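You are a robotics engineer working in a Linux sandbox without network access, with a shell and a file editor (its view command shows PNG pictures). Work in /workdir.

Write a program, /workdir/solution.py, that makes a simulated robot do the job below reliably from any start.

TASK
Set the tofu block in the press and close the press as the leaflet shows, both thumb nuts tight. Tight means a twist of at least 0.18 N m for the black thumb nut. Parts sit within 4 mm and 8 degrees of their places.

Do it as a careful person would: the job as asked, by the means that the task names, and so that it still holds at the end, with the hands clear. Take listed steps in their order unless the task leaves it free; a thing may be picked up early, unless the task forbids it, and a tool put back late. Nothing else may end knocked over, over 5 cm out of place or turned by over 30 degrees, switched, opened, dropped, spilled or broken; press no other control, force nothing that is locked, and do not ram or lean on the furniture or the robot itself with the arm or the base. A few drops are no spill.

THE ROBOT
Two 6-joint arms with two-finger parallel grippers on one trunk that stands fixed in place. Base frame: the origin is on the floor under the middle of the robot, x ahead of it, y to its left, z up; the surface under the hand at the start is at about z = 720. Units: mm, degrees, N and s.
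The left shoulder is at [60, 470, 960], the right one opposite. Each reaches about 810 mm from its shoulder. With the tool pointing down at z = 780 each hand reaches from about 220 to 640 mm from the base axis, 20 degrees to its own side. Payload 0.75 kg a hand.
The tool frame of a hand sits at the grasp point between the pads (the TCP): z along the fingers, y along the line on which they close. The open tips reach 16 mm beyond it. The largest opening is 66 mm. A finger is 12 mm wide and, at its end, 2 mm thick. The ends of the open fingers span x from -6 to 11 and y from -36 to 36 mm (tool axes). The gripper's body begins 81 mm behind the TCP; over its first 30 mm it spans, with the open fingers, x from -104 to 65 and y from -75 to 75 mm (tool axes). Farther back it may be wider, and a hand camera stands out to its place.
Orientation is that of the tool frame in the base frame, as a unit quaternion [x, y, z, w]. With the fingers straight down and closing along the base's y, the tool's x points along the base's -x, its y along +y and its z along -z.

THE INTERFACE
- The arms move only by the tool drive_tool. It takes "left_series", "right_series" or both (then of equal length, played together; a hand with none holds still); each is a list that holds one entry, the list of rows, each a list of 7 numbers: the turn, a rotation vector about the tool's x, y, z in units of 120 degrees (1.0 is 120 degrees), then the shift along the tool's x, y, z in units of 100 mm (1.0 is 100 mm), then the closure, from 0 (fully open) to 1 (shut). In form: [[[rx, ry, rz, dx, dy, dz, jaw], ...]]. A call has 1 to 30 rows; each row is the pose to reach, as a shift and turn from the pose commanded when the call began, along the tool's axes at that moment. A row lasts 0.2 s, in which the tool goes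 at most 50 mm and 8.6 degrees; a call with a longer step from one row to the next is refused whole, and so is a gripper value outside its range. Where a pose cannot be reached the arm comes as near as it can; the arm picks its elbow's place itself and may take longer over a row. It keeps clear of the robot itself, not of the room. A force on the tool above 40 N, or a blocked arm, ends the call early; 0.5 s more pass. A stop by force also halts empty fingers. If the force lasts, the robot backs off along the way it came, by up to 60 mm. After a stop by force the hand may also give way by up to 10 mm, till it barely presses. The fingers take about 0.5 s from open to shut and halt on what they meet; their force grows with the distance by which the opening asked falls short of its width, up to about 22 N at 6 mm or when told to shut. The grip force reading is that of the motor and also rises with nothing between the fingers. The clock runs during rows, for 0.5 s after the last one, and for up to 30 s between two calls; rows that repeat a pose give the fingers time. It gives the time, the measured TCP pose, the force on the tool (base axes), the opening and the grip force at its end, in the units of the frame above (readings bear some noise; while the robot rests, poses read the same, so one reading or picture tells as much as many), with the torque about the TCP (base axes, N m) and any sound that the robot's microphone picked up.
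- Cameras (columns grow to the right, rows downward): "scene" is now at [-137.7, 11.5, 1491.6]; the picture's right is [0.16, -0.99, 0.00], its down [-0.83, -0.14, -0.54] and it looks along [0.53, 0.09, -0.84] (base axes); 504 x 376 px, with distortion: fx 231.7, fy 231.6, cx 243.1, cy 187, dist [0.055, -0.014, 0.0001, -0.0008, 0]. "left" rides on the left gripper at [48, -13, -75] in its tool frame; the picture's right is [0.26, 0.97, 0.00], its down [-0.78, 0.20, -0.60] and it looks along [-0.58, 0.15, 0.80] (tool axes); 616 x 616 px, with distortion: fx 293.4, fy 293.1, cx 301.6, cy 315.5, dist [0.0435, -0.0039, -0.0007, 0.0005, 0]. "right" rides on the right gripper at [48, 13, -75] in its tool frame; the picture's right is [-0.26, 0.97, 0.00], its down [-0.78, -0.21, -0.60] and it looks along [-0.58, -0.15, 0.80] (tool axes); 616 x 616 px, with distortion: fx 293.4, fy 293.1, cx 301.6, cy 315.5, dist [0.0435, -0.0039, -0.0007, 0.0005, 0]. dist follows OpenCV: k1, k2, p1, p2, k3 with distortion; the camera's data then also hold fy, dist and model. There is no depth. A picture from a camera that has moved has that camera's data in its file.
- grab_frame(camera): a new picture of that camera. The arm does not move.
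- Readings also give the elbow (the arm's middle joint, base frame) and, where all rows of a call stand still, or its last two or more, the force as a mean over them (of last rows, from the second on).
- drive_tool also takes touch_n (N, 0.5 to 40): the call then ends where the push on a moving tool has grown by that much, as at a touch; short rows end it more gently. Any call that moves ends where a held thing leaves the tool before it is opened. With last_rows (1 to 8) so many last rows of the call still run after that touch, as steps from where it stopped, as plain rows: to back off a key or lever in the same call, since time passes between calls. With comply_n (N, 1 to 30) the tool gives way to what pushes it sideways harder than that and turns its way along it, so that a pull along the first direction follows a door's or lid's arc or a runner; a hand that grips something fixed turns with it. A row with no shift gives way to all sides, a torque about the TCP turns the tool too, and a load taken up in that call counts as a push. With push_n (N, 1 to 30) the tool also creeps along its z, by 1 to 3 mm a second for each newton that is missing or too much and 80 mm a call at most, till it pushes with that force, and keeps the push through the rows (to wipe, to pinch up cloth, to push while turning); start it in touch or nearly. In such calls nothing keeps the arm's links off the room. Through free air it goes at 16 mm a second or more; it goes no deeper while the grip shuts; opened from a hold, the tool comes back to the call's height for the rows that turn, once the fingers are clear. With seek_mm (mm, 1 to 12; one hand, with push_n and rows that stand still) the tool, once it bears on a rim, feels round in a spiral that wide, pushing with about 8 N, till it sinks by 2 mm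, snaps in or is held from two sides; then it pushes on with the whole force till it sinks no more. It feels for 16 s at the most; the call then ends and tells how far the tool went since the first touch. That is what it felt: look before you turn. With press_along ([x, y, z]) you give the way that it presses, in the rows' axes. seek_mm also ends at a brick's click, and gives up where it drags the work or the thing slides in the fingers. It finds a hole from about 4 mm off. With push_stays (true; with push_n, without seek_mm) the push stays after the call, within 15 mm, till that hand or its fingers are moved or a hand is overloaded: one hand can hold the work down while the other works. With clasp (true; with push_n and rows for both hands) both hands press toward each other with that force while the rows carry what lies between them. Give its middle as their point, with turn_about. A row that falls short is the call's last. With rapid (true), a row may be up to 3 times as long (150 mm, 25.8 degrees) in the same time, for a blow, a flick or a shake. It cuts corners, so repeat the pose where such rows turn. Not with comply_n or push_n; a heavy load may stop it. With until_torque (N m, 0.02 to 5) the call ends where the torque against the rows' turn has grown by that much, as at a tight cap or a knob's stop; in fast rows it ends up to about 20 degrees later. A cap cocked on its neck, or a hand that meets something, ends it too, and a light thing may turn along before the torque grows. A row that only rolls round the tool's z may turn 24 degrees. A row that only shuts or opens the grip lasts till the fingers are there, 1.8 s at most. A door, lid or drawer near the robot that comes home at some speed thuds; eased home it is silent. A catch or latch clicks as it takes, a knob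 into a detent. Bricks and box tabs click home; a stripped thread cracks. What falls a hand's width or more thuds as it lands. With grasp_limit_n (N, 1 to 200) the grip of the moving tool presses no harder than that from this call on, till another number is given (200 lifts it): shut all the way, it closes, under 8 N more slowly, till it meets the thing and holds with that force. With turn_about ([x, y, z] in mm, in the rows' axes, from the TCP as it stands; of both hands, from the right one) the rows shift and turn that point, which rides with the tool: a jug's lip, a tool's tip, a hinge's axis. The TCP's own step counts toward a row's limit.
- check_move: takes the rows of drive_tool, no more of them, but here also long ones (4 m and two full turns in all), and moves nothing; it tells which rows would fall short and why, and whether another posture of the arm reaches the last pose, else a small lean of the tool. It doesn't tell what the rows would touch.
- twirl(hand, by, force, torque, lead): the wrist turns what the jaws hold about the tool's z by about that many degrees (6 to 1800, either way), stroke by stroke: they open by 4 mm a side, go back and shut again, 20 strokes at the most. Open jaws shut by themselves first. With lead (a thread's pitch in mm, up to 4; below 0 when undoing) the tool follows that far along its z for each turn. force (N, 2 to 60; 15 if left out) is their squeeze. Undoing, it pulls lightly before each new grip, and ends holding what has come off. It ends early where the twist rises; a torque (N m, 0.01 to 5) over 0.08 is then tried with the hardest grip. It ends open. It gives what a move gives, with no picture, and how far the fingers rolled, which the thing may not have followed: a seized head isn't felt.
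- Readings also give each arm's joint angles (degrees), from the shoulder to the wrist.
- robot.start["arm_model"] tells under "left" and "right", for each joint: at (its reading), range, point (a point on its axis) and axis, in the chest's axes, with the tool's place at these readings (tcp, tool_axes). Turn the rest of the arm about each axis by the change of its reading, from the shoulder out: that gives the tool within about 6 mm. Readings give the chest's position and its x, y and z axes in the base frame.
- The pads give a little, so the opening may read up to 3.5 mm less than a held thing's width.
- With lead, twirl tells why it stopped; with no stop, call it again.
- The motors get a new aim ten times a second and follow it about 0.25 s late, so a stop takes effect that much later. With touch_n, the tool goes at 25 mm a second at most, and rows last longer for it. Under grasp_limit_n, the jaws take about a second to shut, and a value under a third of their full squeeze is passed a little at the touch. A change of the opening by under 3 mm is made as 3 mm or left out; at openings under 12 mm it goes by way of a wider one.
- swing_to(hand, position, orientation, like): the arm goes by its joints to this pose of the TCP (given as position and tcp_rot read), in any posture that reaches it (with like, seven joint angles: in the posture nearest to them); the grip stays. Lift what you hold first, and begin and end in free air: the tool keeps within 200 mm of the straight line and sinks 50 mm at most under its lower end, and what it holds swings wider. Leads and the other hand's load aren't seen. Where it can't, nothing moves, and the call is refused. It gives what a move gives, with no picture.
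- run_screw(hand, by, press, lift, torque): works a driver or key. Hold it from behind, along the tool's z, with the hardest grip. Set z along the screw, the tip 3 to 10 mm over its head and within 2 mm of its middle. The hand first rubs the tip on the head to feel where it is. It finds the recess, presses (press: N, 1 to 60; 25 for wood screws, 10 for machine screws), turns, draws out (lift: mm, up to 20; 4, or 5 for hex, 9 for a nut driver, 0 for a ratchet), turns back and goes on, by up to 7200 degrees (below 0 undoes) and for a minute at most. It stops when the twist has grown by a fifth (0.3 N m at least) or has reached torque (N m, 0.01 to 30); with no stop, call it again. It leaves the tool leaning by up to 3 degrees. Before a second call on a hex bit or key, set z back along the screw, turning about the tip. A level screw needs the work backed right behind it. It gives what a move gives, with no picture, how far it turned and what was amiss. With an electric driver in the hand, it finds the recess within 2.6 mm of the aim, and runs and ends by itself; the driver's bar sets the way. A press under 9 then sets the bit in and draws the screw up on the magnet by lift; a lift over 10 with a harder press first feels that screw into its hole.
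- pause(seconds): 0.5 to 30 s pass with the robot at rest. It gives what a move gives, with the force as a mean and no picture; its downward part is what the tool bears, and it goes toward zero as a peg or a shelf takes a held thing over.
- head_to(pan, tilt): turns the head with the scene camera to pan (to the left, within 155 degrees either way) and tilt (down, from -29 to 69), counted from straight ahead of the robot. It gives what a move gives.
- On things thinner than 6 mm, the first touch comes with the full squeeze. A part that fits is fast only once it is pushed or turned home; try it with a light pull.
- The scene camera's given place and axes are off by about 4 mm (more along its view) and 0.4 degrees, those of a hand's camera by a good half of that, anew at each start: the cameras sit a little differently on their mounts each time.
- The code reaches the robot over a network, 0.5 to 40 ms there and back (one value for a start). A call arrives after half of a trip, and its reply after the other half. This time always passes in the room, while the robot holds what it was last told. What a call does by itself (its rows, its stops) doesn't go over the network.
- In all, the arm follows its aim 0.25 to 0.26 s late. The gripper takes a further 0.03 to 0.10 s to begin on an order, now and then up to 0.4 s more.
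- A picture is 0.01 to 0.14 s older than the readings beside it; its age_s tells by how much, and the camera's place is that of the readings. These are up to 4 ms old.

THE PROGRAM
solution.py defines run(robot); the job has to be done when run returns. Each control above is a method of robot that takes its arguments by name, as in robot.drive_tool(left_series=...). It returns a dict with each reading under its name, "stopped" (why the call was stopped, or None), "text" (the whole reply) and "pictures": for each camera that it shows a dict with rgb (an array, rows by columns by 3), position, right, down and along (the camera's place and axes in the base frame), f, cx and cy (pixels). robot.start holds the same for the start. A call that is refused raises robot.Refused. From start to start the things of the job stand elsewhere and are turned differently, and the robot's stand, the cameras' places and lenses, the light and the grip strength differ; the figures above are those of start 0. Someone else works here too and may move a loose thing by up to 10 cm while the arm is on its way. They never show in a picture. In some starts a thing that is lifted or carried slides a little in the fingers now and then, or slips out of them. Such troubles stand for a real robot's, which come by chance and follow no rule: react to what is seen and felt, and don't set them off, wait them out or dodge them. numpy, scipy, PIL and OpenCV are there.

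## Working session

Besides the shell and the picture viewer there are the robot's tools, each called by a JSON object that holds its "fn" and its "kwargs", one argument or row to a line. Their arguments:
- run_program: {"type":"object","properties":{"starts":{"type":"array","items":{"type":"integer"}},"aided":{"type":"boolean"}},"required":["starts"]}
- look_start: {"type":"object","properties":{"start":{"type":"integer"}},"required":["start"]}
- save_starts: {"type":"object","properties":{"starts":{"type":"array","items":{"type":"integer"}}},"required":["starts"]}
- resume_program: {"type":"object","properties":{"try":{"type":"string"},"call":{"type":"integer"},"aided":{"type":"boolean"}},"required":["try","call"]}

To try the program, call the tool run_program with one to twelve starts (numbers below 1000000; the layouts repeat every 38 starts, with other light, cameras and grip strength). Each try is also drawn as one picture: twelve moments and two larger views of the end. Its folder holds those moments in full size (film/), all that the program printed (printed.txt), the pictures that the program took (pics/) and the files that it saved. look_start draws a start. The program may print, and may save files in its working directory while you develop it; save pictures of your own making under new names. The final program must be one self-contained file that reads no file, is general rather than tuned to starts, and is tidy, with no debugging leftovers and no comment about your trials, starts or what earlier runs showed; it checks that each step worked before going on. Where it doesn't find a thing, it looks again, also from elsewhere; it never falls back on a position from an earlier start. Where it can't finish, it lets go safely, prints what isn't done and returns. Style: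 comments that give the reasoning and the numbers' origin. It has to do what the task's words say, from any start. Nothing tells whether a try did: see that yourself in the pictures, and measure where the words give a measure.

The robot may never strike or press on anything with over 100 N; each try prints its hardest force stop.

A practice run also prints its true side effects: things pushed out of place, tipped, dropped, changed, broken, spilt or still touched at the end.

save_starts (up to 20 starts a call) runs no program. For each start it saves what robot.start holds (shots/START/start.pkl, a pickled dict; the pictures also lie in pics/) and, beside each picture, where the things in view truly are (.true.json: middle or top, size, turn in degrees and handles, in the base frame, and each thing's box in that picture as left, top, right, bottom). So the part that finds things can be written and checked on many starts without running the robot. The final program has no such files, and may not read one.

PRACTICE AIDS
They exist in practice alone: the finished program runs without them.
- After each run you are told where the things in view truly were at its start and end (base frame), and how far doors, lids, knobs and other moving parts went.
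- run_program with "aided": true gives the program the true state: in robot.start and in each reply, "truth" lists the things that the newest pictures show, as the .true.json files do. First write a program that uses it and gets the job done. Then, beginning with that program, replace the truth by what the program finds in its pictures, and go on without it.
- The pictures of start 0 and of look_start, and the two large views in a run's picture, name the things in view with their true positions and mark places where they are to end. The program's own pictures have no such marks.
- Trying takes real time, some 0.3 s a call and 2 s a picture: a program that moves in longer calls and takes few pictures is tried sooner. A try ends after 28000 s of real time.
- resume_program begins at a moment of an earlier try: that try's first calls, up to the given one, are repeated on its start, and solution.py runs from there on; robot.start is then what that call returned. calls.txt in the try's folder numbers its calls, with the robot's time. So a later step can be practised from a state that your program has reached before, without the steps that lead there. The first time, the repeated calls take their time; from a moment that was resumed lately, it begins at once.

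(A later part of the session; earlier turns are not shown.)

```bash
cd /workdir; ls; wc -l src/*.py; cat mk.sh
```

```text
ba.py
ba006.pkl
cams006.pkl
ck.py
dev.py
devlog.py
e1.py
ed.py
epi.py
exp1.py
exp10.py
exp11.py
exp12.py
exp13.py
exp14.py
exp15.py
exp2.py
exp3.py
exp4.py
exp5.py
exp6.py
exp7.py
exp8.py
exp9.py
fcal.py
fing.pkl
ftri.py
fz.py
geo.pkl
geo.py
lay.py
lib0.py
mk.sh
ml.py
mont.py
o1.txt
o2.txt
pics
plot.py
replay.py
runs
sc.py
shots
show.py
sm.sh
solution.py
src
src_bak1
src_bak2
src_bak3
src_bak4
src_bak5
start0
strays.pkl
t1.py
t10.py
t11.py
t12.py
t13.py
t14.py
t15.py
t16.py
t17.py
t18.py
t19.py
t2.py
t20.py
t21.py
t22.py
t23.py
t24.py
t25.py
t26.py
t27.py
t28.py
t29.py
t3.py
t30.py
t31.py
t32.py
t33.py
t34.py
t35.py
t36.py
t37.py
t38.py
t39.py
t4.py
t5.py
t6.py
t7.py
t8.py
t9.py
v
vis0.py
zoom.py
    82 src/a_geo.py
   179 src/b_arm.py
   253 src/c_shapes.py
   219 src/d_see.py
   393 src/e_world.py
   253 src/f_plan.py
   243 src/g_move.py
   289 src/h_job.py
  1911 total
#!/bin/bash
# mk.sh [extra files]: build solution.py
cat src/*.py "$@" > solution.py && python3 -c "compile(open('solution.py').read(),'s','exec')"
```

```bash
cd /workdir; cat src/a_geo.py src/b_arm.py src/c_shapes.py
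```

```text
from collections import Counter, namedtuple
from contextlib import suppress
from functools import cache, cached_property, partial

import cv2
import numpy as np
from scipy.spatial import ConvexHull, KDTree
from scipy.spatial.transform import Rotation


# ---------------------------------------------------------------- rigid poses (4 x 4, mm)

def turn(axis, degrees):
    """Rotation matrix about 'x', 'y' or 'z'."""
    c, s = np.cos(np.radians(degrees)), np.sin(np.radians(degrees))
    return np.array({'x': ((1, 0, 0), (0, c, -s), (0, s, c)), 'y': ((c, 0, s), (0, 1, 0), (-s, 0, c)),
                     'z': ((c, -s, 0), (s, c, 0), (0, 0, 1))}[axis])


def unit(v):
    v = np.asarray(v, float)
    return v / np.maximum(np.linalg.norm(v, axis=-1, keepdims=True), 1e-12)


def pose(p=(0, 0, 0), R=None):
    T = np.eye(4)
    T[:3, 3] = p
    if R is not None:
        T[:3, :3] = R
    return T


def flat(x, y, z, yaw):
    """Pose of a thing that stands level."""
    return pose((x, y, z), turn('z', yaw))


def inv(T):
    return pose(-T[:3, :3].T @ T[:3, 3], T[:3, :3].T)


def apply(T, points):
    return np.asarray(points, float) @ T[:3, :3].T + T[:3, 3]


def rotvec(R):
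    return Rotation.from_matrix(R[:3, :3]).as_rotvec(degrees=True)


def from_six(v):
    """Pose from a shift (mm) and a rotation vector (degrees)."""
    return pose(v[:3], cv2.Rodrigues(np.radians(v[3:]))[0])


def to_six(T):
    return np.r_[T[:3, 3], rotvec(T)]


def yaw_of(T):
    return np.degrees(np.arctan2(T[1, 0], T[0, 0]))


def tilt_of(T):
    return np.degrees(np.arccos(np.clip(T[2, 2], -1, 1)))


def wrap(degrees, period=360.0):
    return (degrees + period / 2) % period - period / 2


def slopes(f, x, h=0.01):
    """Jacobian of f at x."""
    y = f(x)
    return np.array([f(x + h * e) - y for e in np.eye(len(x))]).T / h


def grid(*axes):
    return np.stack(np.meshgrid(*axes, indexing='ij'), -1).reshape(-1, len(axes))


def span(half, step):
    return np.arange(-int(half / step), int(half / step) + 1) * float(step)


# ---------------------------------------------------------------- the arms

# Link lengths as robot.start["arm_model"] gives them.
SHOULDER = {'left': np.array([60.0, 470, 960]), 'right': np.array([60.0, -470, 960])}
UPPER_ARM, FOREARM, HAND = np.array([59.55, 0, 300]), 300.0, 199.8
DOWN = np.diag([-1.0, 1, -1])


def forward(side, q):
    """Tool pose for the joints waist, shoulder, elbow, forearm roll, wrist pitch, wrist roll."""
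    upper = turn('z', q[0]) @ turn('y', q[1])
    fore = upper @ turn('y', q[2])
    R = fore @ turn('z', q[3]) @ turn('y', q[4]) @ turn('z', q[5])
    return pose(SHOULDER[side] + upper @ UPPER_ARM + fore[:, 2] * FOREARM + R[:, 2] * HAND, R)


def stretch(side, T):
    """Distance from the shoulder to the wrist; the straight arm has 605.8."""
    return np.linalg.norm(T[:3, 3] - T[:3, 2] * HAND - SHOULDER[side])


def backward(side, T, roll=0.0):
    """Joints for a tool pose, elbow up, with the wrist roll nearest to the given one."""
    w = T[:3, 3] - T[:3, 2] * HAND - SHOULDER[side]
    a, b = np.linalg.norm(UPPER_ARM), FOREARM
    crook = np.degrees(np.arctan2(UPPER_ARM[0], UPPER_ARM[2]))
    bend = np.arccos(np.clip((w @ w - a * a - b * b) / (2 * a * b), -1, 0.995))
    waist = np.degrees(np.arctan2(w[1], w[0]))
    shoulder = np.degrees(np.arctan2(np.hypot(w[0], w[1]), w[2])
                          - np.arctan2(b * np.sin(bend), a + b * np.cos(bend))) - crook
    elbow = np.degrees(bend) + crook
    M = (turn('z', waist) @ turn('y', shoulder + elbow)).T @ T[:3, :3]
    return np.array([waist, shoulder, elbow, np.degrees(np.arctan2(M[1, 2], M[0, 2])), tilt_of(M),
                     roll + wrap(np.degrees(np.arctan2(M[2, 1], -M[2, 0])) - roll)])


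def within_reach(side, T, reach):
    """The pose, leaning outward about the TCP as far as it must to keep the wrist that near."""
    for _ in range(60):
        if stretch(side, T) <= reach:
            break
        axis = unit(np.cross(T[:3, 2], T[:3, 3] - SHOULDER[side]))
        T = pose(T[:3, 3], from_six(np.r_[0, 0, 0, axis * (0.1 + (stretch(side, T) - reach) / 4)])[:3, :3] @ T[:3, :3])
    return T


def downward(p, yaw, lean=(0, 0)):
    """Tool pose with the fingers down. At yaw 0 they close along y and the camera looks along x;
    lean is the way (x, y, in degrees) in which the fingers then tip."""
    return pose(p, from_six([0, 0, 0, lean[1], -lean[0], 0])[:3, :3] @ turn('z', yaw) @ DOWN)


def gravity(q):
    """Torque of the arm's weight on each joint, as a share of its greatest."""
    fore = turn('y', q[1] + q[2])
    hand = fore @ turn('z', q[3]) @ turn('y', q[4])
    wrist = np.cross(hand[:, 2], [0, 0, -1])
    elbow = 0.83 * fore[0, 2] + 0.17 * wrist[1]
    return np.array([0, 0.6 * np.sin(np.radians(q[1] + 11)) + 0.4 * elbow, elbow, wrist @ fore[:, 2], wrist @ hand[:, 1], 0])


def trail(q, way):
    """Reading minus command of each joint while it rises (way 1) or falls (-1); at 0, the middle of
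    the band in which friction holds it. Fitted to the joint readings of slow moves in free air."""
    load = gravity(q)[1]
    sag = np.array([0, 0.14 + 1.84 * load, 0.41, 0, 0, 0])
    friction = np.array([0.14, 0.46 + 0.96 * load, 0.44, 0.14, 0.26, 0.22])
    return sag - way * friction


class Setback(Exception):
    """A step has gone wrong in a way that another try may mend."""


class Arm:
    """One arm, as its motors know it.

    Each joint is a soft spring with dry friction. The commands lead by what it trails, joint by
    joint, so that the tool goes straight also where joints reverse. A joint that is to stay is
    commanded to the middle of its band; at the band's edge it would creep on with every call.
    """

    def __init__(self, robot, side):
        self.robot, self.side, self.mirror = robot, side, -1 if side == 'left' else 1
        self.take(robot.start)
        self.aim, self.jaw = self.q.copy(), 0.0
        self.held = np.zeros(6, bool)                       # the joints that are commanded to the middle of their bands
        self.lost = False                                   # a load has left the fingers

    def take(self, reply):
        """Keep a reply. Joint angles and pose are both rounded, so the two are merged."""
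        T = pose(reply[self.side + '_position'], Rotation.from_quat(reply[self.side + '_tcp_rot']).as_matrix())
        read = np.array(reply[self.side + '_joint angles'])[[0, 1, 3, 4, 5, 6]] * [self.mirror, 1, 1, self.mirror, 1, self.mirror]

        def misfit(q):
            return np.r_[to_six(inv(T) @ forward(self.side, q)) / ([0.1] * 3 + [0.06] * 3), (q - read) / 0.05]

        self.q = read - np.linalg.lstsq(slopes(misfit, read), misfit(read), rcond=None)[0]
        self.opening, self.squeeze = reply[self.side + '_opening'], reply[self.side + '_grip_force']
        self.push = reply[self.side + '_force'][2]
        self.twist = -T[:3, 2] @ reply[self.side + '_moment']       # against a clockwise roll

    def swing(self, q):
        """Go there by the joints. Unlike rows, this names the command itself, which is then known."""
        aim = q - trail(q, 0)
        T = forward(self.side, aim)
        like = np.insert(aim * [self.mirror, 1, 1, self.mirror, 1, self.mirror], 2, 0)
        self.take(self.robot.swing_to(hand=self.side, position=T[:3, 3].tolist(), like=like.tolist(),
                                      orientation=Rotation.from_matrix(T[:3, :3]).as_quat().tolist()))
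        self.aim, self.held = aim, np.ones(6, bool)

    def drive(self, rows, **options):
        """Play rows. Returns why they were cut short, or None."""
        reply = self.robot.drive_tool(**{self.side + '_series': [rows]}, **options)
        self.take(reply)
        stop = reply['stopped'] or next(('asked beyond its reach' for key in reply if 'out of reach' in key), None)
        if stop:
            self.settle()
        return stop

    def settle(self):
        """After a stop the robot has dropped its command, so name one that keeps the arm where it is."""
        self.aim, self.held = self.q - trail(self.q, 0), np.zeros(6, bool)
        with suppress(self.robot.Refused):
            self.swing(self.q)

    def send(self, aims, **options):
        """Play joint commands as rows, with further rows between those that lie too far apart."""
        path, last = [], self.aim
        for q in aims:
            step = to_six(inv(forward(self.side, last)) @ forward(self.side, q))
            n = int(max(np.linalg.norm(step[:3]) / 46, np.linalg.norm(step[3:]) / (8 if np.any((q - last)[:5]) else 23))) + 1
            path += [last + (q - last) * (k + 1) / n for k in range(n)]
            last = q
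        for first in range(0, len(path), 20):
            part, origin = path[first:first + 20], inv(forward(self.side, self.aim))
            steps = [to_six(origin @ forward(self.side, q)) for q in part]
            stop = self.drive([[*(s[3:] / 120).tolist(), *(s[:3] / 100).tolist(), self.jaw] for s in steps], **options)
            if stop:
                self.lost |= 'left the tool' in stop
                raise Setback('the %s arm was %s' % (self.side, stop))
            self.aim = part[-1].copy()

    def follow(self, path):
        """Bring the joint readings along a path."""
        at, way, aims = self.q, np.zeros(6), []
        for q in path:
            moves = np.abs(q - at) > [0.04, 0.04, 0.12, 0.03, 0.03, 0.03]
            at, way = np.where(moves, q, at), np.where(moves, np.sign(q - at), way)
            aims.append(np.where(self.held & (way == 0), self.aim, at - trail(at, way)))
        self.held = way == 0
        self.send(aims + aims[-1:])

    def line(self, start, q, step):
        """Path between two sets of joints on which the TCP goes straight."""
        a, b = forward(self.side, start), forward(self.side, q)
        n = int(max(np.linalg.norm(b[:3, 3] - a[:3, 3]) / step, np.abs(q - start).max() / 7)) + 1
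        path = []
        for f in np.arange(1, n) / n:
            between = start + f * (q - start)
            T = pose(a[:3, 3] + f * (b[:3, 3] - a[:3, 3]), forward(self.side, between)[:3, :3])
            path.append(backward(self.side, within_reach(self.side, T, 602), between[5]))
        return path + [q]

    def roll(self, degrees, step=22.0, rest=0, **options):
        """Turn the last joint alone, and rest for some rows. Above 0 is clockwise from behind the hand."""
        turns = np.r_[np.linspace(0, degrees, 2 + int(abs(degrees) / step))[1:], [degrees] * rest]
        self.send([self.aim + [0, 0, 0, 0, 0, a] for a in turns], **options)

    def grip(self, opening, force=200, rows=2):
        """Bring the fingers to that opening (mm), pressing with at most that force."""
        self.jaw = float(np.clip(1 - opening / 66, 0, 1))
        limit = {'grasp_limit_n': force} if opening < self.opening - 1 else {}      # lifted too soon, it would crush the load
        for _ in range(3):                                  # a thing that shifts between closing pads stops the call
            if not self.drive([[0] * 6 + [self.jaw]] * rows, **limit):
                return
        raise Setback('the %s fingers do not get to their opening' % self.side)


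# ---------------------------------------------------------------- what the things look like

# Each frame has its origin in the middle of the thing's underside, x along its length.
# The sizes were measured in pictures of the hand cameras.
POST_X, POST_TOP, FLOOR = 76.0, 107.0, 6.0
FOOT = 0.6                                                  # where a lower edge shows, in its own shadow

# Colour by which a thing differs from the grey around it (weights of red, green, blue).
GREEN, WOOD, CREAM = (-0.5, 1, -0.5), (0.7, 0, -0.7), (0.6, 0.5, -0.8)
LIGHT, DARK = (0.33, 0.33, 0.33), (-0.33, -0.33, -0.33)


def rectangle(half_x, half_y, x=0, y=0):
    return np.array([[1, 1], [-1, 1], [-1, -1], [1, -1]]) * [half_x, half_y] + np.array([x, y], float)


def circle(radius, x=0, y=0, n=24):
    a = np.arange(n) * 2 * np.pi / n
    return np.c_[x + radius * np.cos(a), y + radius * np.sin(a)]


def rounded(half_x, half_y, radius):
    arc = np.r_[circle(radius, n=16), [[radius, 0]]]
    return np.concatenate([corner + arc[4 * k:4 * k + 5]
                           for k, corner in enumerate(rectangle(half_x - radius, half_y - radius))])


def level(outline, z):
    return np.c_[outline, np.full(len(outline), float(z))]


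class Shape:
    """Sharp edges, round rods (whose outline depends on the view) and the convex solids that hide them."""

    def __init__(self, tone, toned_below=np.inf, shaded_below=-np.inf):
        self.tone, self.toned_below, self.shaded_below = np.array(tone, float), toned_below, shaded_below
        self.lines, self.rods, self.solids = [], [], []
        self.planes, self.firsts = np.zeros((0, 4)), []

    def path(self, points):
        points = np.array(points, float)
        self.lines += zip(points[:-1], points[1:])

    def loop(self, outline, z):
        self.path(level(np.r_[outline, outline[:1]], z))

    def rod(self, a, b, radius):
        self.rods.append((np.array(a, float), np.array(b, float), radius))

    def hull(self, points):
        self.solids.append(np.array(points, float))
        self.firsts.append(len(self.planes))
        self.planes = np.r_[self.planes, np.unique(ConvexHull(points).equations.round(5), axis=0)]
        corners = np.concatenate(self.solids)
        self.low, self.high = corners.min(0), corners.max(0)

    def prism(self, outline, z0, z1):
        self.hull(np.r_[level(outline, z0), level(outline, z1)])

    def box(self, outline, z0, z1, uprights=True):
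        self.loop(outline, z0)
        self.loop(outline, z1)
        if uprights:
            self.lines += zip(level(outline, z0), level(outline, z1))
        self.prism(outline, z0, z1)

    def edges(self, eye):
        """Start and end of each edge, with the rods' outlines as seen from the eye."""
        outlines = []
        for a, b, radius in self.rods:
            axis = unit(b - a)
            toward = eye - a - axis * ((eye - a) @ axis)
            near = min(radius / np.linalg.norm(toward), 1.0)
            aside = np.cross(axis, unit(toward)) * np.sqrt(1 - near * near)
            outlines += [np.array([a, b]) + radius * (near * unit(toward) + k * aside) for k in (1, -1)]
        return np.array(self.lines + outlines)

    def cast(self, T, rays):
        """How far rays from the origin go till they hit the shape at the pose T."""
        eye, rays = inv(T)[:3, 3], rays @ T[:3, :3]
        middle = (self.low + self.high) / 2 - eye
        near = middle @ middle - np.maximum(rays @ middle, 0) ** 2 < np.sum((self.high - self.low) ** 2) / 4
        distance = np.full(len(rays), np.inf)
        if near.any():
            rate = rays[near] @ self.planes[:, :3].T + 1e-12
            t = -(self.planes[:, :3] @ eye + self.planes[:, 3]) / rate
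            enter = np.maximum.reduceat(np.where(rate < 0, t, 0), self.firsts, axis=1)
            leave = np.minimum.reduceat(np.where(rate > 0, t, np.inf), self.firsts, axis=1)
            distance[near] = np.where(enter < leave, enter, np.inf).min(1)
        return distance

    def distance(self, points):
        """About how far the nearest of some points is from the solids (below 0: inside)."""
        points = points[np.all((points > self.low - 30) & (points < self.high + 30), axis=1)]
        return np.maximum.reduceat(points @ self.planes[:, :3].T + self.planes[:, 3], self.firsts, axis=1).min(initial=30)

    @cached_property
    def cloud(self):
        """Points about 4 mm apart along the solids' edges and across their faces."""
        points = []
        for solid in self.solids:
            for triangle in solid[ConvexHull(solid).simplices]:
                points += [np.linspace(a, b, 2 + int(np.linalg.norm(b - a) / 4)) for a, b in zip(triangle, triangle[[1, 2, 0]])]
        points = np.concatenate(points)
        return points[np.unique((points / 3).round(), axis=0, return_index=True)[1]]


def gap(a, T, b, U):
    """Room between the shape a at the pose T and the shape b at U, up to 30 mm."""
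    if np.linalg.norm(T[:3, 3] - U[:3, 3]) > 30 + sum(np.linalg.norm(np.maximum(-s.low, s.high)) for s in (a, b)):
        return 30
    return min(a.distance(apply(inv(T) @ U, b.cloud)), b.distance(apply(inv(U) @ T, a.cloud)))


def rests_shape():
    """The two rests of the cross bar, in the frame of the board on which they are fixed."""
    s = Shape(DARK)
    for x in (180, 270):
        s.box(rectangle(5, 30, x, 30), 9, 19)
    return s


def board_shape():
    s = rests_shape()
    s.box(rounded(340, 165, 16), 1.4, 9, uprights=False)
    return s


def base_shape():
    s = Shape(GREEN, toned_below=20)                        # the posts above that are steel
    outline, rim = rounded(100, 58, 8), 18.6
    s.loop(outline, 1)
    s.loop(outline, rim)
    s.loop(rounded(96.1, 54.1, 1.5), rim)
    s.prism(outline, 0, FLOOR)
    for k in (1, -1):
        s.prism(outline[k * outline[:, 0] > 95], 0, rim)
        s.prism(outline[k * outline[:, 1] > 53], 0, rim)
        x = k * POST_X
        s.rod((x, 0, 14), (x, 0, 105), 4)
        s.loop(circle(3, x, n=12), 106)
        s.hull(np.r_[level(circle(3.9, x, n=12), 0), level(circle(3.9, x, n=12), 105), level(circle(3, x, n=12), 106)])
        s.loop(circle(7.7, x), 14)
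        s.prism(circle(7.7, x, n=12), 0, 14)
        for a, b, *middle in ((2.9, 16, k * 57, 0), (10, 2.9, k * 34, 37), (10, 2.9, k * 34, -37)):       # the chamfered ribs
            s.box(rectangle(a, b, *middle), 6.5, 12.8)
            s.hull(np.r_[level(rectangle(a, b, *middle), 12.8), level(rectangle(a - 2, b - 2, *middle), 14.8)])
    return s


def basket_shape():
    s = Shape(LIGHT)
    wall, slot, sill, top = 2.85, 16.1, 14, 46
    s.loop(rectangle(53, 33), FOOT)
    s.lines += zip(level(rectangle(53, 33), FOOT), level(rectangle(53, 33), top))
    s.prism(rectangle(53, 33), FOOT, 4)
    for x in span(36, 18):                                  # the drain slots
        s.loop(rectangle(1.55, 21.9, x), 4)
    for k in (1, -1):
        s.prism(rectangle(wall / 2, 33, k * (53 - wall / 2)), FOOT, top)
        s.prism(rectangle(53, wall / 2, 0, k * (33 - wall / 2)), FOOT, sill)
        for j in (1, -1):
            s.prism(rectangle((53 - slot) / 2, wall / 2, k * (53 + slot) / 2, j * (33 - wall / 2)), FOOT, top)
        for x, y in ((53, 33), (53 - wall, 33 - wall)):
            half = [(0, y, sill), (k * slot, y, sill), (k * slot, y, top), (k * x, y, top)]
            s.path(half + [(a, -b, c) for a, b, c in half[::-1]])
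    return s


def tofu_shape(width=56):
    s = Shape(CREAM)
    r = 2.4
    corners = rectangle(48 - r, width / 2 - r)
    for a, b in zip(corners, np.roll(corners, -1, 0)):
        s.rod((*a, r), (*b, r), r)
        s.rod((*a, 36 - r), (*b, 36 - r), r)
        s.rod((*a, r), (*a, 36 - r), r)
    ways = grid(*[(-1, 0, 1)] * 3)
    s.hull((np.r_[level(corners, r), level(corners, 36 - r)][:, None] + r * unit(ways)).reshape(-1, 3))
    return s


def plate_shape():
    s = Shape(GREEN)
    s.box(rectangle(49.1, 29.1), 1, 6)
    s.box(rectangle(29.7, 7.7), 6, 27.3)
    return s


def bar_shape():
    s = Shape(WOOD)
    s.box(rectangle(94, 15), FOOT, 12)
    for k in (1, -1):
        s.loop(circle(5, k * POST_X), 12)
    return s


def collar_shape():
    s = Shape(LIGHT, shaded_below=9)                        # its wall may be darker than the table
    s.box(circle(12.08, n=32), FOOT, 10, uprights=False)
    s.loop(circle(4.5), 10)
    s.loop(circle(4.5), FOOT)
    s.rod((0, 0, FOOT), (0, 0, 10), 12.08)
    return s


def nut_shape():
    """A knob with six lobes on a round boss; its x points at a dale between two lobes."""
    s = Shape(DARK)
    ring = circle(1, n=48)
    radius = 17 - 0.95 * np.cos(np.arange(48) * np.pi / 4)[:, None]
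    s.loop(ring * radius, 8)
    s.loop(ring * radius, 20.7)
    s.loop(ring * (radius - 1.9), 23.2)
    s.loop(circle(11.7), FOOT)
    s.loop(circle(4.2), FOOT)
    s.rod((0, 0, FOOT), (0, 0, 8), 11.7)
    for x, y in circle(13, n=12)[1::2]:
        s.rod((x, y, 8), (x, y, 20.7), 5)
        s.prism(circle(4.9, x, y, 12), 8, 20.7)
    s.hull(np.r_[level(circle(15.9), 8), level(circle(15.9), 20.7), level(circle(14), 23.2)])
    s.prism(circle(11.6), FOOT, 8)
    return s


def fingers_shape(opening):
    """Both fingers in the tool's frame: a thin wedge each, with a knuckle behind it."""
    s = Shape(DARK)
    tip, toe, heel = (8.07, 2.36, 15.75), (8.07, 0, 15.75), (-1.7, 0, 15.75)
    ridge, back = (18.28, 24.16, -35), (-23.76, 6.08, -45.2)
    wedge = [tip, toe, heel, ridge, (18.3, 5.5, -35), (-29, 7.4, -59), (-29, 27, -59), (18, 7.4, -59), (18, 27, -59)]
    knuckle = [(x, y, z) for y in (7, 27.5) for x, z in
               ((18.5, -37), (25.2, -44.5), (27.3, -50), (26.5, -55), (19, -61), (18, -81), (-22, -81), (-22, -59))]
    for side in (1, -1):
        def placed(points):
            return (np.array(points, float) + [0, opening / 2, 0]) * [1, side, 1]

        s.path(placed([ridge, tip]))
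        s.path(placed([toe, heel, back]))
        s.hull(placed(wedge))
        s.hull(placed(knuckle))
    return s


@cache
def hand_shape(opening):
    """The fingers with the gripper's body, as the robot's description bounds it."""
    s = fingers_shape(opening)
    s.prism(rectangle(84.5, 75, -19.5), -111, -81)
    s.prism(rectangle(22, 36, 48), -100, -62)               # the camera, on either hand
    return s
```

```bash
cd /workdir; cat src/d_see.py
```

```text
# ---------------------------------------------------------------- fitting a shape to a picture

class Picture:
    """A picture, with the poses (in the camera's frame) of all that may hide something in it."""

    def __init__(self, data):
        self.image = cv2.GaussianBlur(data['rgb'].astype(np.float32), (0, 0), 0.6)
        self.image *= 125 / np.percentile(self.image[::4, ::4], 60)
        self.log = np.log(self.image + 12)
        some = self.log[::4, ::4].reshape(-1, 3)
        balanced = self.log - np.median(some - some.mean(1, keepdims=True), axis=0)
        self.hue = np.maximum(balanced.max(2) - balanced.min(2) - 0.12, 0)
        self.focal, self.centre = np.array([data['f'], data['fy']]), np.array([data['cx'], data['cy']])
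        self.dist = data['dist']
        self.size = np.array(self.image.shape[1::-1])
        self.blocks, self.rises = [], {}

    def project(self, points):
        depth = np.maximum(points[..., 2], 1.0)
        x, y = np.clip(points[..., 0] / depth, -2, 2), np.clip(points[..., 1] / depth, -2, 2)
        k1, k2, p1, p2 = self.dist[:4]
        r2 = x * x + y * y
        gain = 1 + k1 * r2 + k2 * r2 * r2
        return self.centre + self.focal * np.stack([x * gain + 2 * p1 * x * y + p2 * (r2 + 2 * x * x),
                                                    y * gain + p1 * (r2 + 2 * y * y) + 2 * p2 * x * y], -1)

    def inside(self, pixels, margin=4):
        return np.all((pixels > margin) & (pixels < self.size - 1 - margin), axis=-1)

    def hidden(self, rays, tone=None):
        """How far the rays go till something else (of that colour) is in their way."""
        return np.min([np.full(len(rays), np.inf)] + [shape.cast(T, rays) for shape, T in self.blocks
                                                      if tone is None or np.array_equal(tone, shape.tone)], axis=0)

    def samples(self, shape, T, gap=4):
        """Points on the edges that can be seen, about gap pixels apart: in the shape's frame, as
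        pixels, with the edge's normal in the picture, whether it is part of the thing's outline, and
        the side (1, -1) to which the thing's colour should rise there (0 if there is no telling)."""
        edges = shape.edges(inv(T)[:3, 3])
        ends = apply(T, edges)
        length = np.linalg.norm(edges[:, 1] - edges[:, 0], axis=1) * self.focal[0] / np.maximum(ends[:, :, 2].mean(1), 60)
        total = np.cumsum(length)
        along = np.arange(gap / 2, total[-1], gap)
        which = np.searchsorted(total, along)
        way = edges[which, 1] - edges[which, 0]
        own = edges[which, 1] - way * ((total[which] - along) / length[which])[:, None]
        points = apply(T, own)
        keep = (points[:, 2] > 15) & self.inside(self.project(points))
        own, points, which, way = own[keep], points[keep], which[keep], unit(way[keep]) @ T[:3, :3].T
        pixels = self.project(points)
        normals = unit(self.project(points + 0.1 * way) - pixels)[:, ::-1] * [-1, 1]
        aside = unit(np.cross(points, way))
        aside *= np.sign(np.sum((self.project(points + 0.1 * aside) - pixels) * normals, axis=1))[:, None]

        # A ray just to each side of the edge tells what lies there.
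        distance = np.linalg.norm(points, axis=1)
        step = aside * np.maximum(0.35, distance / 400)[:, None]
        rays = unit(np.r_[points + step, points - step])
        wide = unit(np.r_[points + 4 * step, points - 4 * step])
        mine, others = shape.cast(T, rays).reshape(2, -1), self.hidden(wide).reshape(2, -1)
        beyond = mine.max(0) - distance
        keep = (others.min(0) > distance - 4) & (beyond > np.where(which < len(shape.lines), -0.8, 4))
        side = np.isfinite(mine[0]).astype(int) - np.isfinite(mine[1])
        on_like = np.isfinite(others) & (self.hidden(wide, shape.tone).reshape(2, -1) == others)
        toned = ~np.where(side > 0, on_like[1], on_like[0]) & (own[:, 2] < shape.toned_below)
        return own[keep], pixels[keep], normals[keep], side[keep] != 0, (side * toned)[keep]

    def feature(self, tone):
        """How much of a thing's colour each pixel has, whatever the strength of the light."""
        colour = self.log @ np.array(tone, np.float32)
        return colour - self.hue if tone[0] == tone[1] == tone[2] else colour      # white and black have no hue

    def mottle(self, T, height):
        """How unevenly bright a palm's breadth about the pose T is, at some height over it."""
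        pixels = self.project(apply(T, level(grid(span(36, 3), span(18, 3)), height)))
        columns, rows = np.clip(pixels, 0, self.size - 1).astype(int).T
        return np.ptp(np.percentile(self.log[rows, columns].mean(1), [10, 90]))

    def rates(self, T, own, normals):
        """How far edge points go along their normals in the picture as the shape shifts and turns."""
        points = apply(T, own)
        rate = normals * self.focal / points[:, 2:]
        rate = np.c_[rate, -np.sum(rate * points[:, :2], axis=1) / points[:, 2]] @ T[:3, :3]
        return np.c_[rate, np.radians(np.cross(own, rate))]

    def rise(self, tone, blur):
        """Which way a thing's colour rises at each pixel; of length 1 where it does so steeply."""
        key = (*tone, round(blur, 1))
        if key not in self.rises:
            smooth = cv2.GaussianBlur(self.feature(tone), (0, 0), blur)
            rise = np.dstack([cv2.Sobel(smooth, -1, 1, 0), cv2.Sobel(smooth, -1, 0, 1)]) * blur / 3
            self.rises = dict([*self.rises.items()][-5:] + [(key, rise / (np.linalg.norm(rise, axis=2, keepdims=True) + 0.06))])
        return self.rises[key]

    def scan(self, shape, T, moves, blur, costs=0, plain=0):
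        """Of some small moves from the pose T, the one that lays the shape's outline best on a rise
        of its colour, and its other edges, weighted by plain, on any step in brightness.
        Returns a score (1 at most) and the pose."""
        own, _, normals, _, side = self.samples(shape, T, 2 * blur)
        count = np.count_nonzero(side) + plain * np.count_nonzero(side == 0)
        if count < 5:
            return 0, None

        def across(which, tone):
            points = apply(T, own[which] + moves[:, None, :3] + np.cross(np.radians(moves[:, None, 3:]), own[which]))
            found = cv2.remap(self.rise(tone, blur), self.project(points).astype(np.float32), None, cv2.INTER_LINEAR)
            return np.sum(found * normals[which], axis=2)

        score = across(side != 0, shape.tone) @ side[side != 0] if side.any() else 0
        if plain and not side.all():
            score = score + plain * np.abs(across(side == 0, (0, 1, 0))).sum(1)
        score = score / (count + 3) - costs
        return (score.max(), T @ from_six(moves[score.argmax()])) if score.max() > 0 else (0, None)

    def near(self, shape, T, spread, plain):
        """Scan for a shape about the pose T, as far as the covariance of that pose allows: along
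        the four ways in which its doubt shows most in the picture, from coarse to fine."""
        own, _, normals, outline, _ = self.samples(shape, T, 5)
        if outline.sum() < 6:
            return None
        root = np.linalg.cholesky(spread)
        rates = self.rates(T, own, normals) @ root
        ways = np.linalg.svd(rates, full_matrices=False)[2][:4]
        pixels, ways = np.mean((rates @ ways.T) ** 4, axis=0) ** 0.25, ways @ root.T
        halves, centre = 3 * pixels + 1, np.zeros(4)
        while True:
            step = max(1.0, halves.max() / 12, halves.prod() ** 0.25 / 4)
            sigmas = centre + grid(*[span(half, step) for half in halves]) / pixels
            _, best = self.scan(shape, T, sigmas @ ways, 1.2 * step, 0.01 * np.sum(sigmas ** 2, axis=1), plain)
            if best is None or step < 1.6:
                return best
            centre = np.linalg.lstsq(ways.T, to_six(inv(T) @ best), rcond=None)[0]
            halves = np.minimum(halves, 2 * step)

    def climb(self, shape, T, doubt):
        """Scan for a shape that may be off in all six ways, by ever smaller moves at random."""
        middle = pose((shape.low + shape.high) / 2)
        size = np.linalg.norm(shape.high - shape.low) * self.focal[0] / np.linalg.norm((T @ middle)[:3, 3])
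        moves = np.random.default_rng(0).normal(size=(2000, 6)) * doubt
        moves[:, :3] -= np.cross(np.radians(moves[:, 3:]), middle[:3, 3])
        for scale in 0.8 ** np.arange(10):
            score, best = self.scan(shape, T, np.r_[moves * scale, np.zeros((1, 6))], max(0.8, 0.02 * size * scale), plain=0.5)
            T = T if best is None else best
        return T

    def strays(self, shape, T):
        """Share of the picture's edges within a shape's outline that none of its own explains."""
        points = apply(T, shape.cloud)
        slants = np.clip(points[:, :2] / points[:, 2:], -1.2, 1.2)
        rays = unit(level(grid(*[np.arange(a, b, 1.5 / self.focal[0]) for a, b in zip(slants.min(0), slants.max(0))]), 1))
        pixels = self.project(100 * rays[shape.cast(T, rays) < self.hidden(rays)])
        pixels = pixels[self.inside(pixels)]
        columns, rows = pixels.round().astype(int).T
        steep = np.maximum(np.linalg.norm(self.rise((0, 1, 0), 1)[rows, columns], axis=1) - 0.5, 0)
        apart = KDTree(self.samples(shape, T, 2)[1]).query(pixels)[0]
        return steep @ (apart > 2.5 + 0.5 * self.focal[0] / points[:, 2].mean()) / (steep.sum() + 1)

    def snap(self, shape, pixels, normals, side, reach):
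        """Offset along each normal to the likeliest edge in the picture, and whether there is one."""
        steps = np.arange(-reach - 1, reach + 1.01, 0.5)
        profile = 0
        for k in (-1, 0, 1):
            grid = (pixels + k * normals[:, ::-1] * [1, -1])[:, None] + steps[:, None] * normals[:, None]
            profile = profile + cv2.remap(self.image, grid.astype(np.float32), None, cv2.INTER_LINEAR,
                                          borderMode=cv2.BORDER_REPLICATE) / 3
        change = profile[:, 2:] - profile[:, :-2]
        toned = (np.log(profile[:, 2:] + 12) - np.log(profile[:, :-2] + 12)) @ shape.tone * side[:, None]
        strength = np.linalg.norm(change, axis=2) + (100 * np.maximum(toned, 0) if shape.tone.min() < 0 < shape.tone.max() else 0)
        a, b, c = strength[:, :-2], strength[:, 1:-1], strength[:, 2:]
        right_way = (side[:, None] == 0) | (toned[:, 1:-1] > 0.008)
        offset = steps[2:-2] + 0.25 * (a - c) / np.minimum(a - 2 * b + c, -1e-6)
        score = np.where((b >= a) & (b > c) & (b > 4.5) & right_way,
                         np.sqrt(b) * np.exp(-(np.clip(offset, -99, 99) / reach) ** 2), 0)
        best = np.arange(len(score)), score.argmax(1)
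        return offset[best], score[best] > 0

    def fit(self, shape, expected, spread, T, reaches=(6, 4, 3, 2)):
        """Pose of a shape near T whose edges best match the picture, given where it is expected and the
        covariance of that. Also returns the information that the picture holds on the pose, and the
        share of the edges that matched. None if too little of it is in view."""
        stiffness = np.linalg.inv(spread)
        for reach in reaches:
            own, pixels, normals, outline, side = self.samples(shape, T, 3 if reach < 4 else 5)
            if outline.sum() < 10:
                return None
            offset, found = self.snap(shape, pixels, normals, side * (own[:, 2] > shape.shaded_below), reach)
            if reach > 4:
                found &= outline
            goal = pixels + normals * (offset * found)[:, None]
            for _ in range(4):
                points = apply(T, own)
                miss = np.sum((self.project(points) - goal) * normals, axis=1)
                rate = self.rates(T, own, normals)
                # Neighbours err alike, so many points count less than their number; the shapes
                # are true to about 0.2 mm, which matters close by.
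                weight = found / (1 + (miss / (0.25 * reach)) ** 2) / (0.5 + (0.2 * self.focal[0] / points[:, 2]) ** 2)
                weight *= 150 / (150 + found.sum())
                information = rate.T @ (rate * weight[:, None])
                T = T @ from_six(-np.linalg.solve(information + stiffness, rate.T @ (weight * miss)
                                                  + stiffness @ to_six(inv(expected) @ T)))
        good = found & (np.abs(miss) < 0.7 + 0.2 * self.focal[0] / points[:, 2])
        return T, information, 0.75 * good[outline].mean() + 0.25 * good.mean()

    def match(self, shape, expected, spread):
        """The best of the fits from several starts. Long edges match wherever a thing lies along
        them, so each fit is also tried from where a fine scan along the thing's length leads."""
        fits, shifts = [], span(min(3 * np.sqrt(spread[0, 0]) + 1, 12), 0.4)
        for plain in (0.6, 0):
            start = self.near(shape, expected, spread, plain)
            first = start is not None and self.fit(shape, expected, spread, start)
            if first:
                _, slid = self.scan(shape, first[0], grid(shifts, [0], [0], [0], [0], [0]), 1, plain=1)
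                moved = slid is not None and np.linalg.norm((slid - first[0])[:3, 3]) > 0.9
                fits += filter(None, [first, moved and self.fit(shape, expected, spread, slid, (3, 2))])
            if any(matched > 0.9 for *_, matched in fits):
                break
        return max(fits, key=lambda fit: fit[2], default=None)
```

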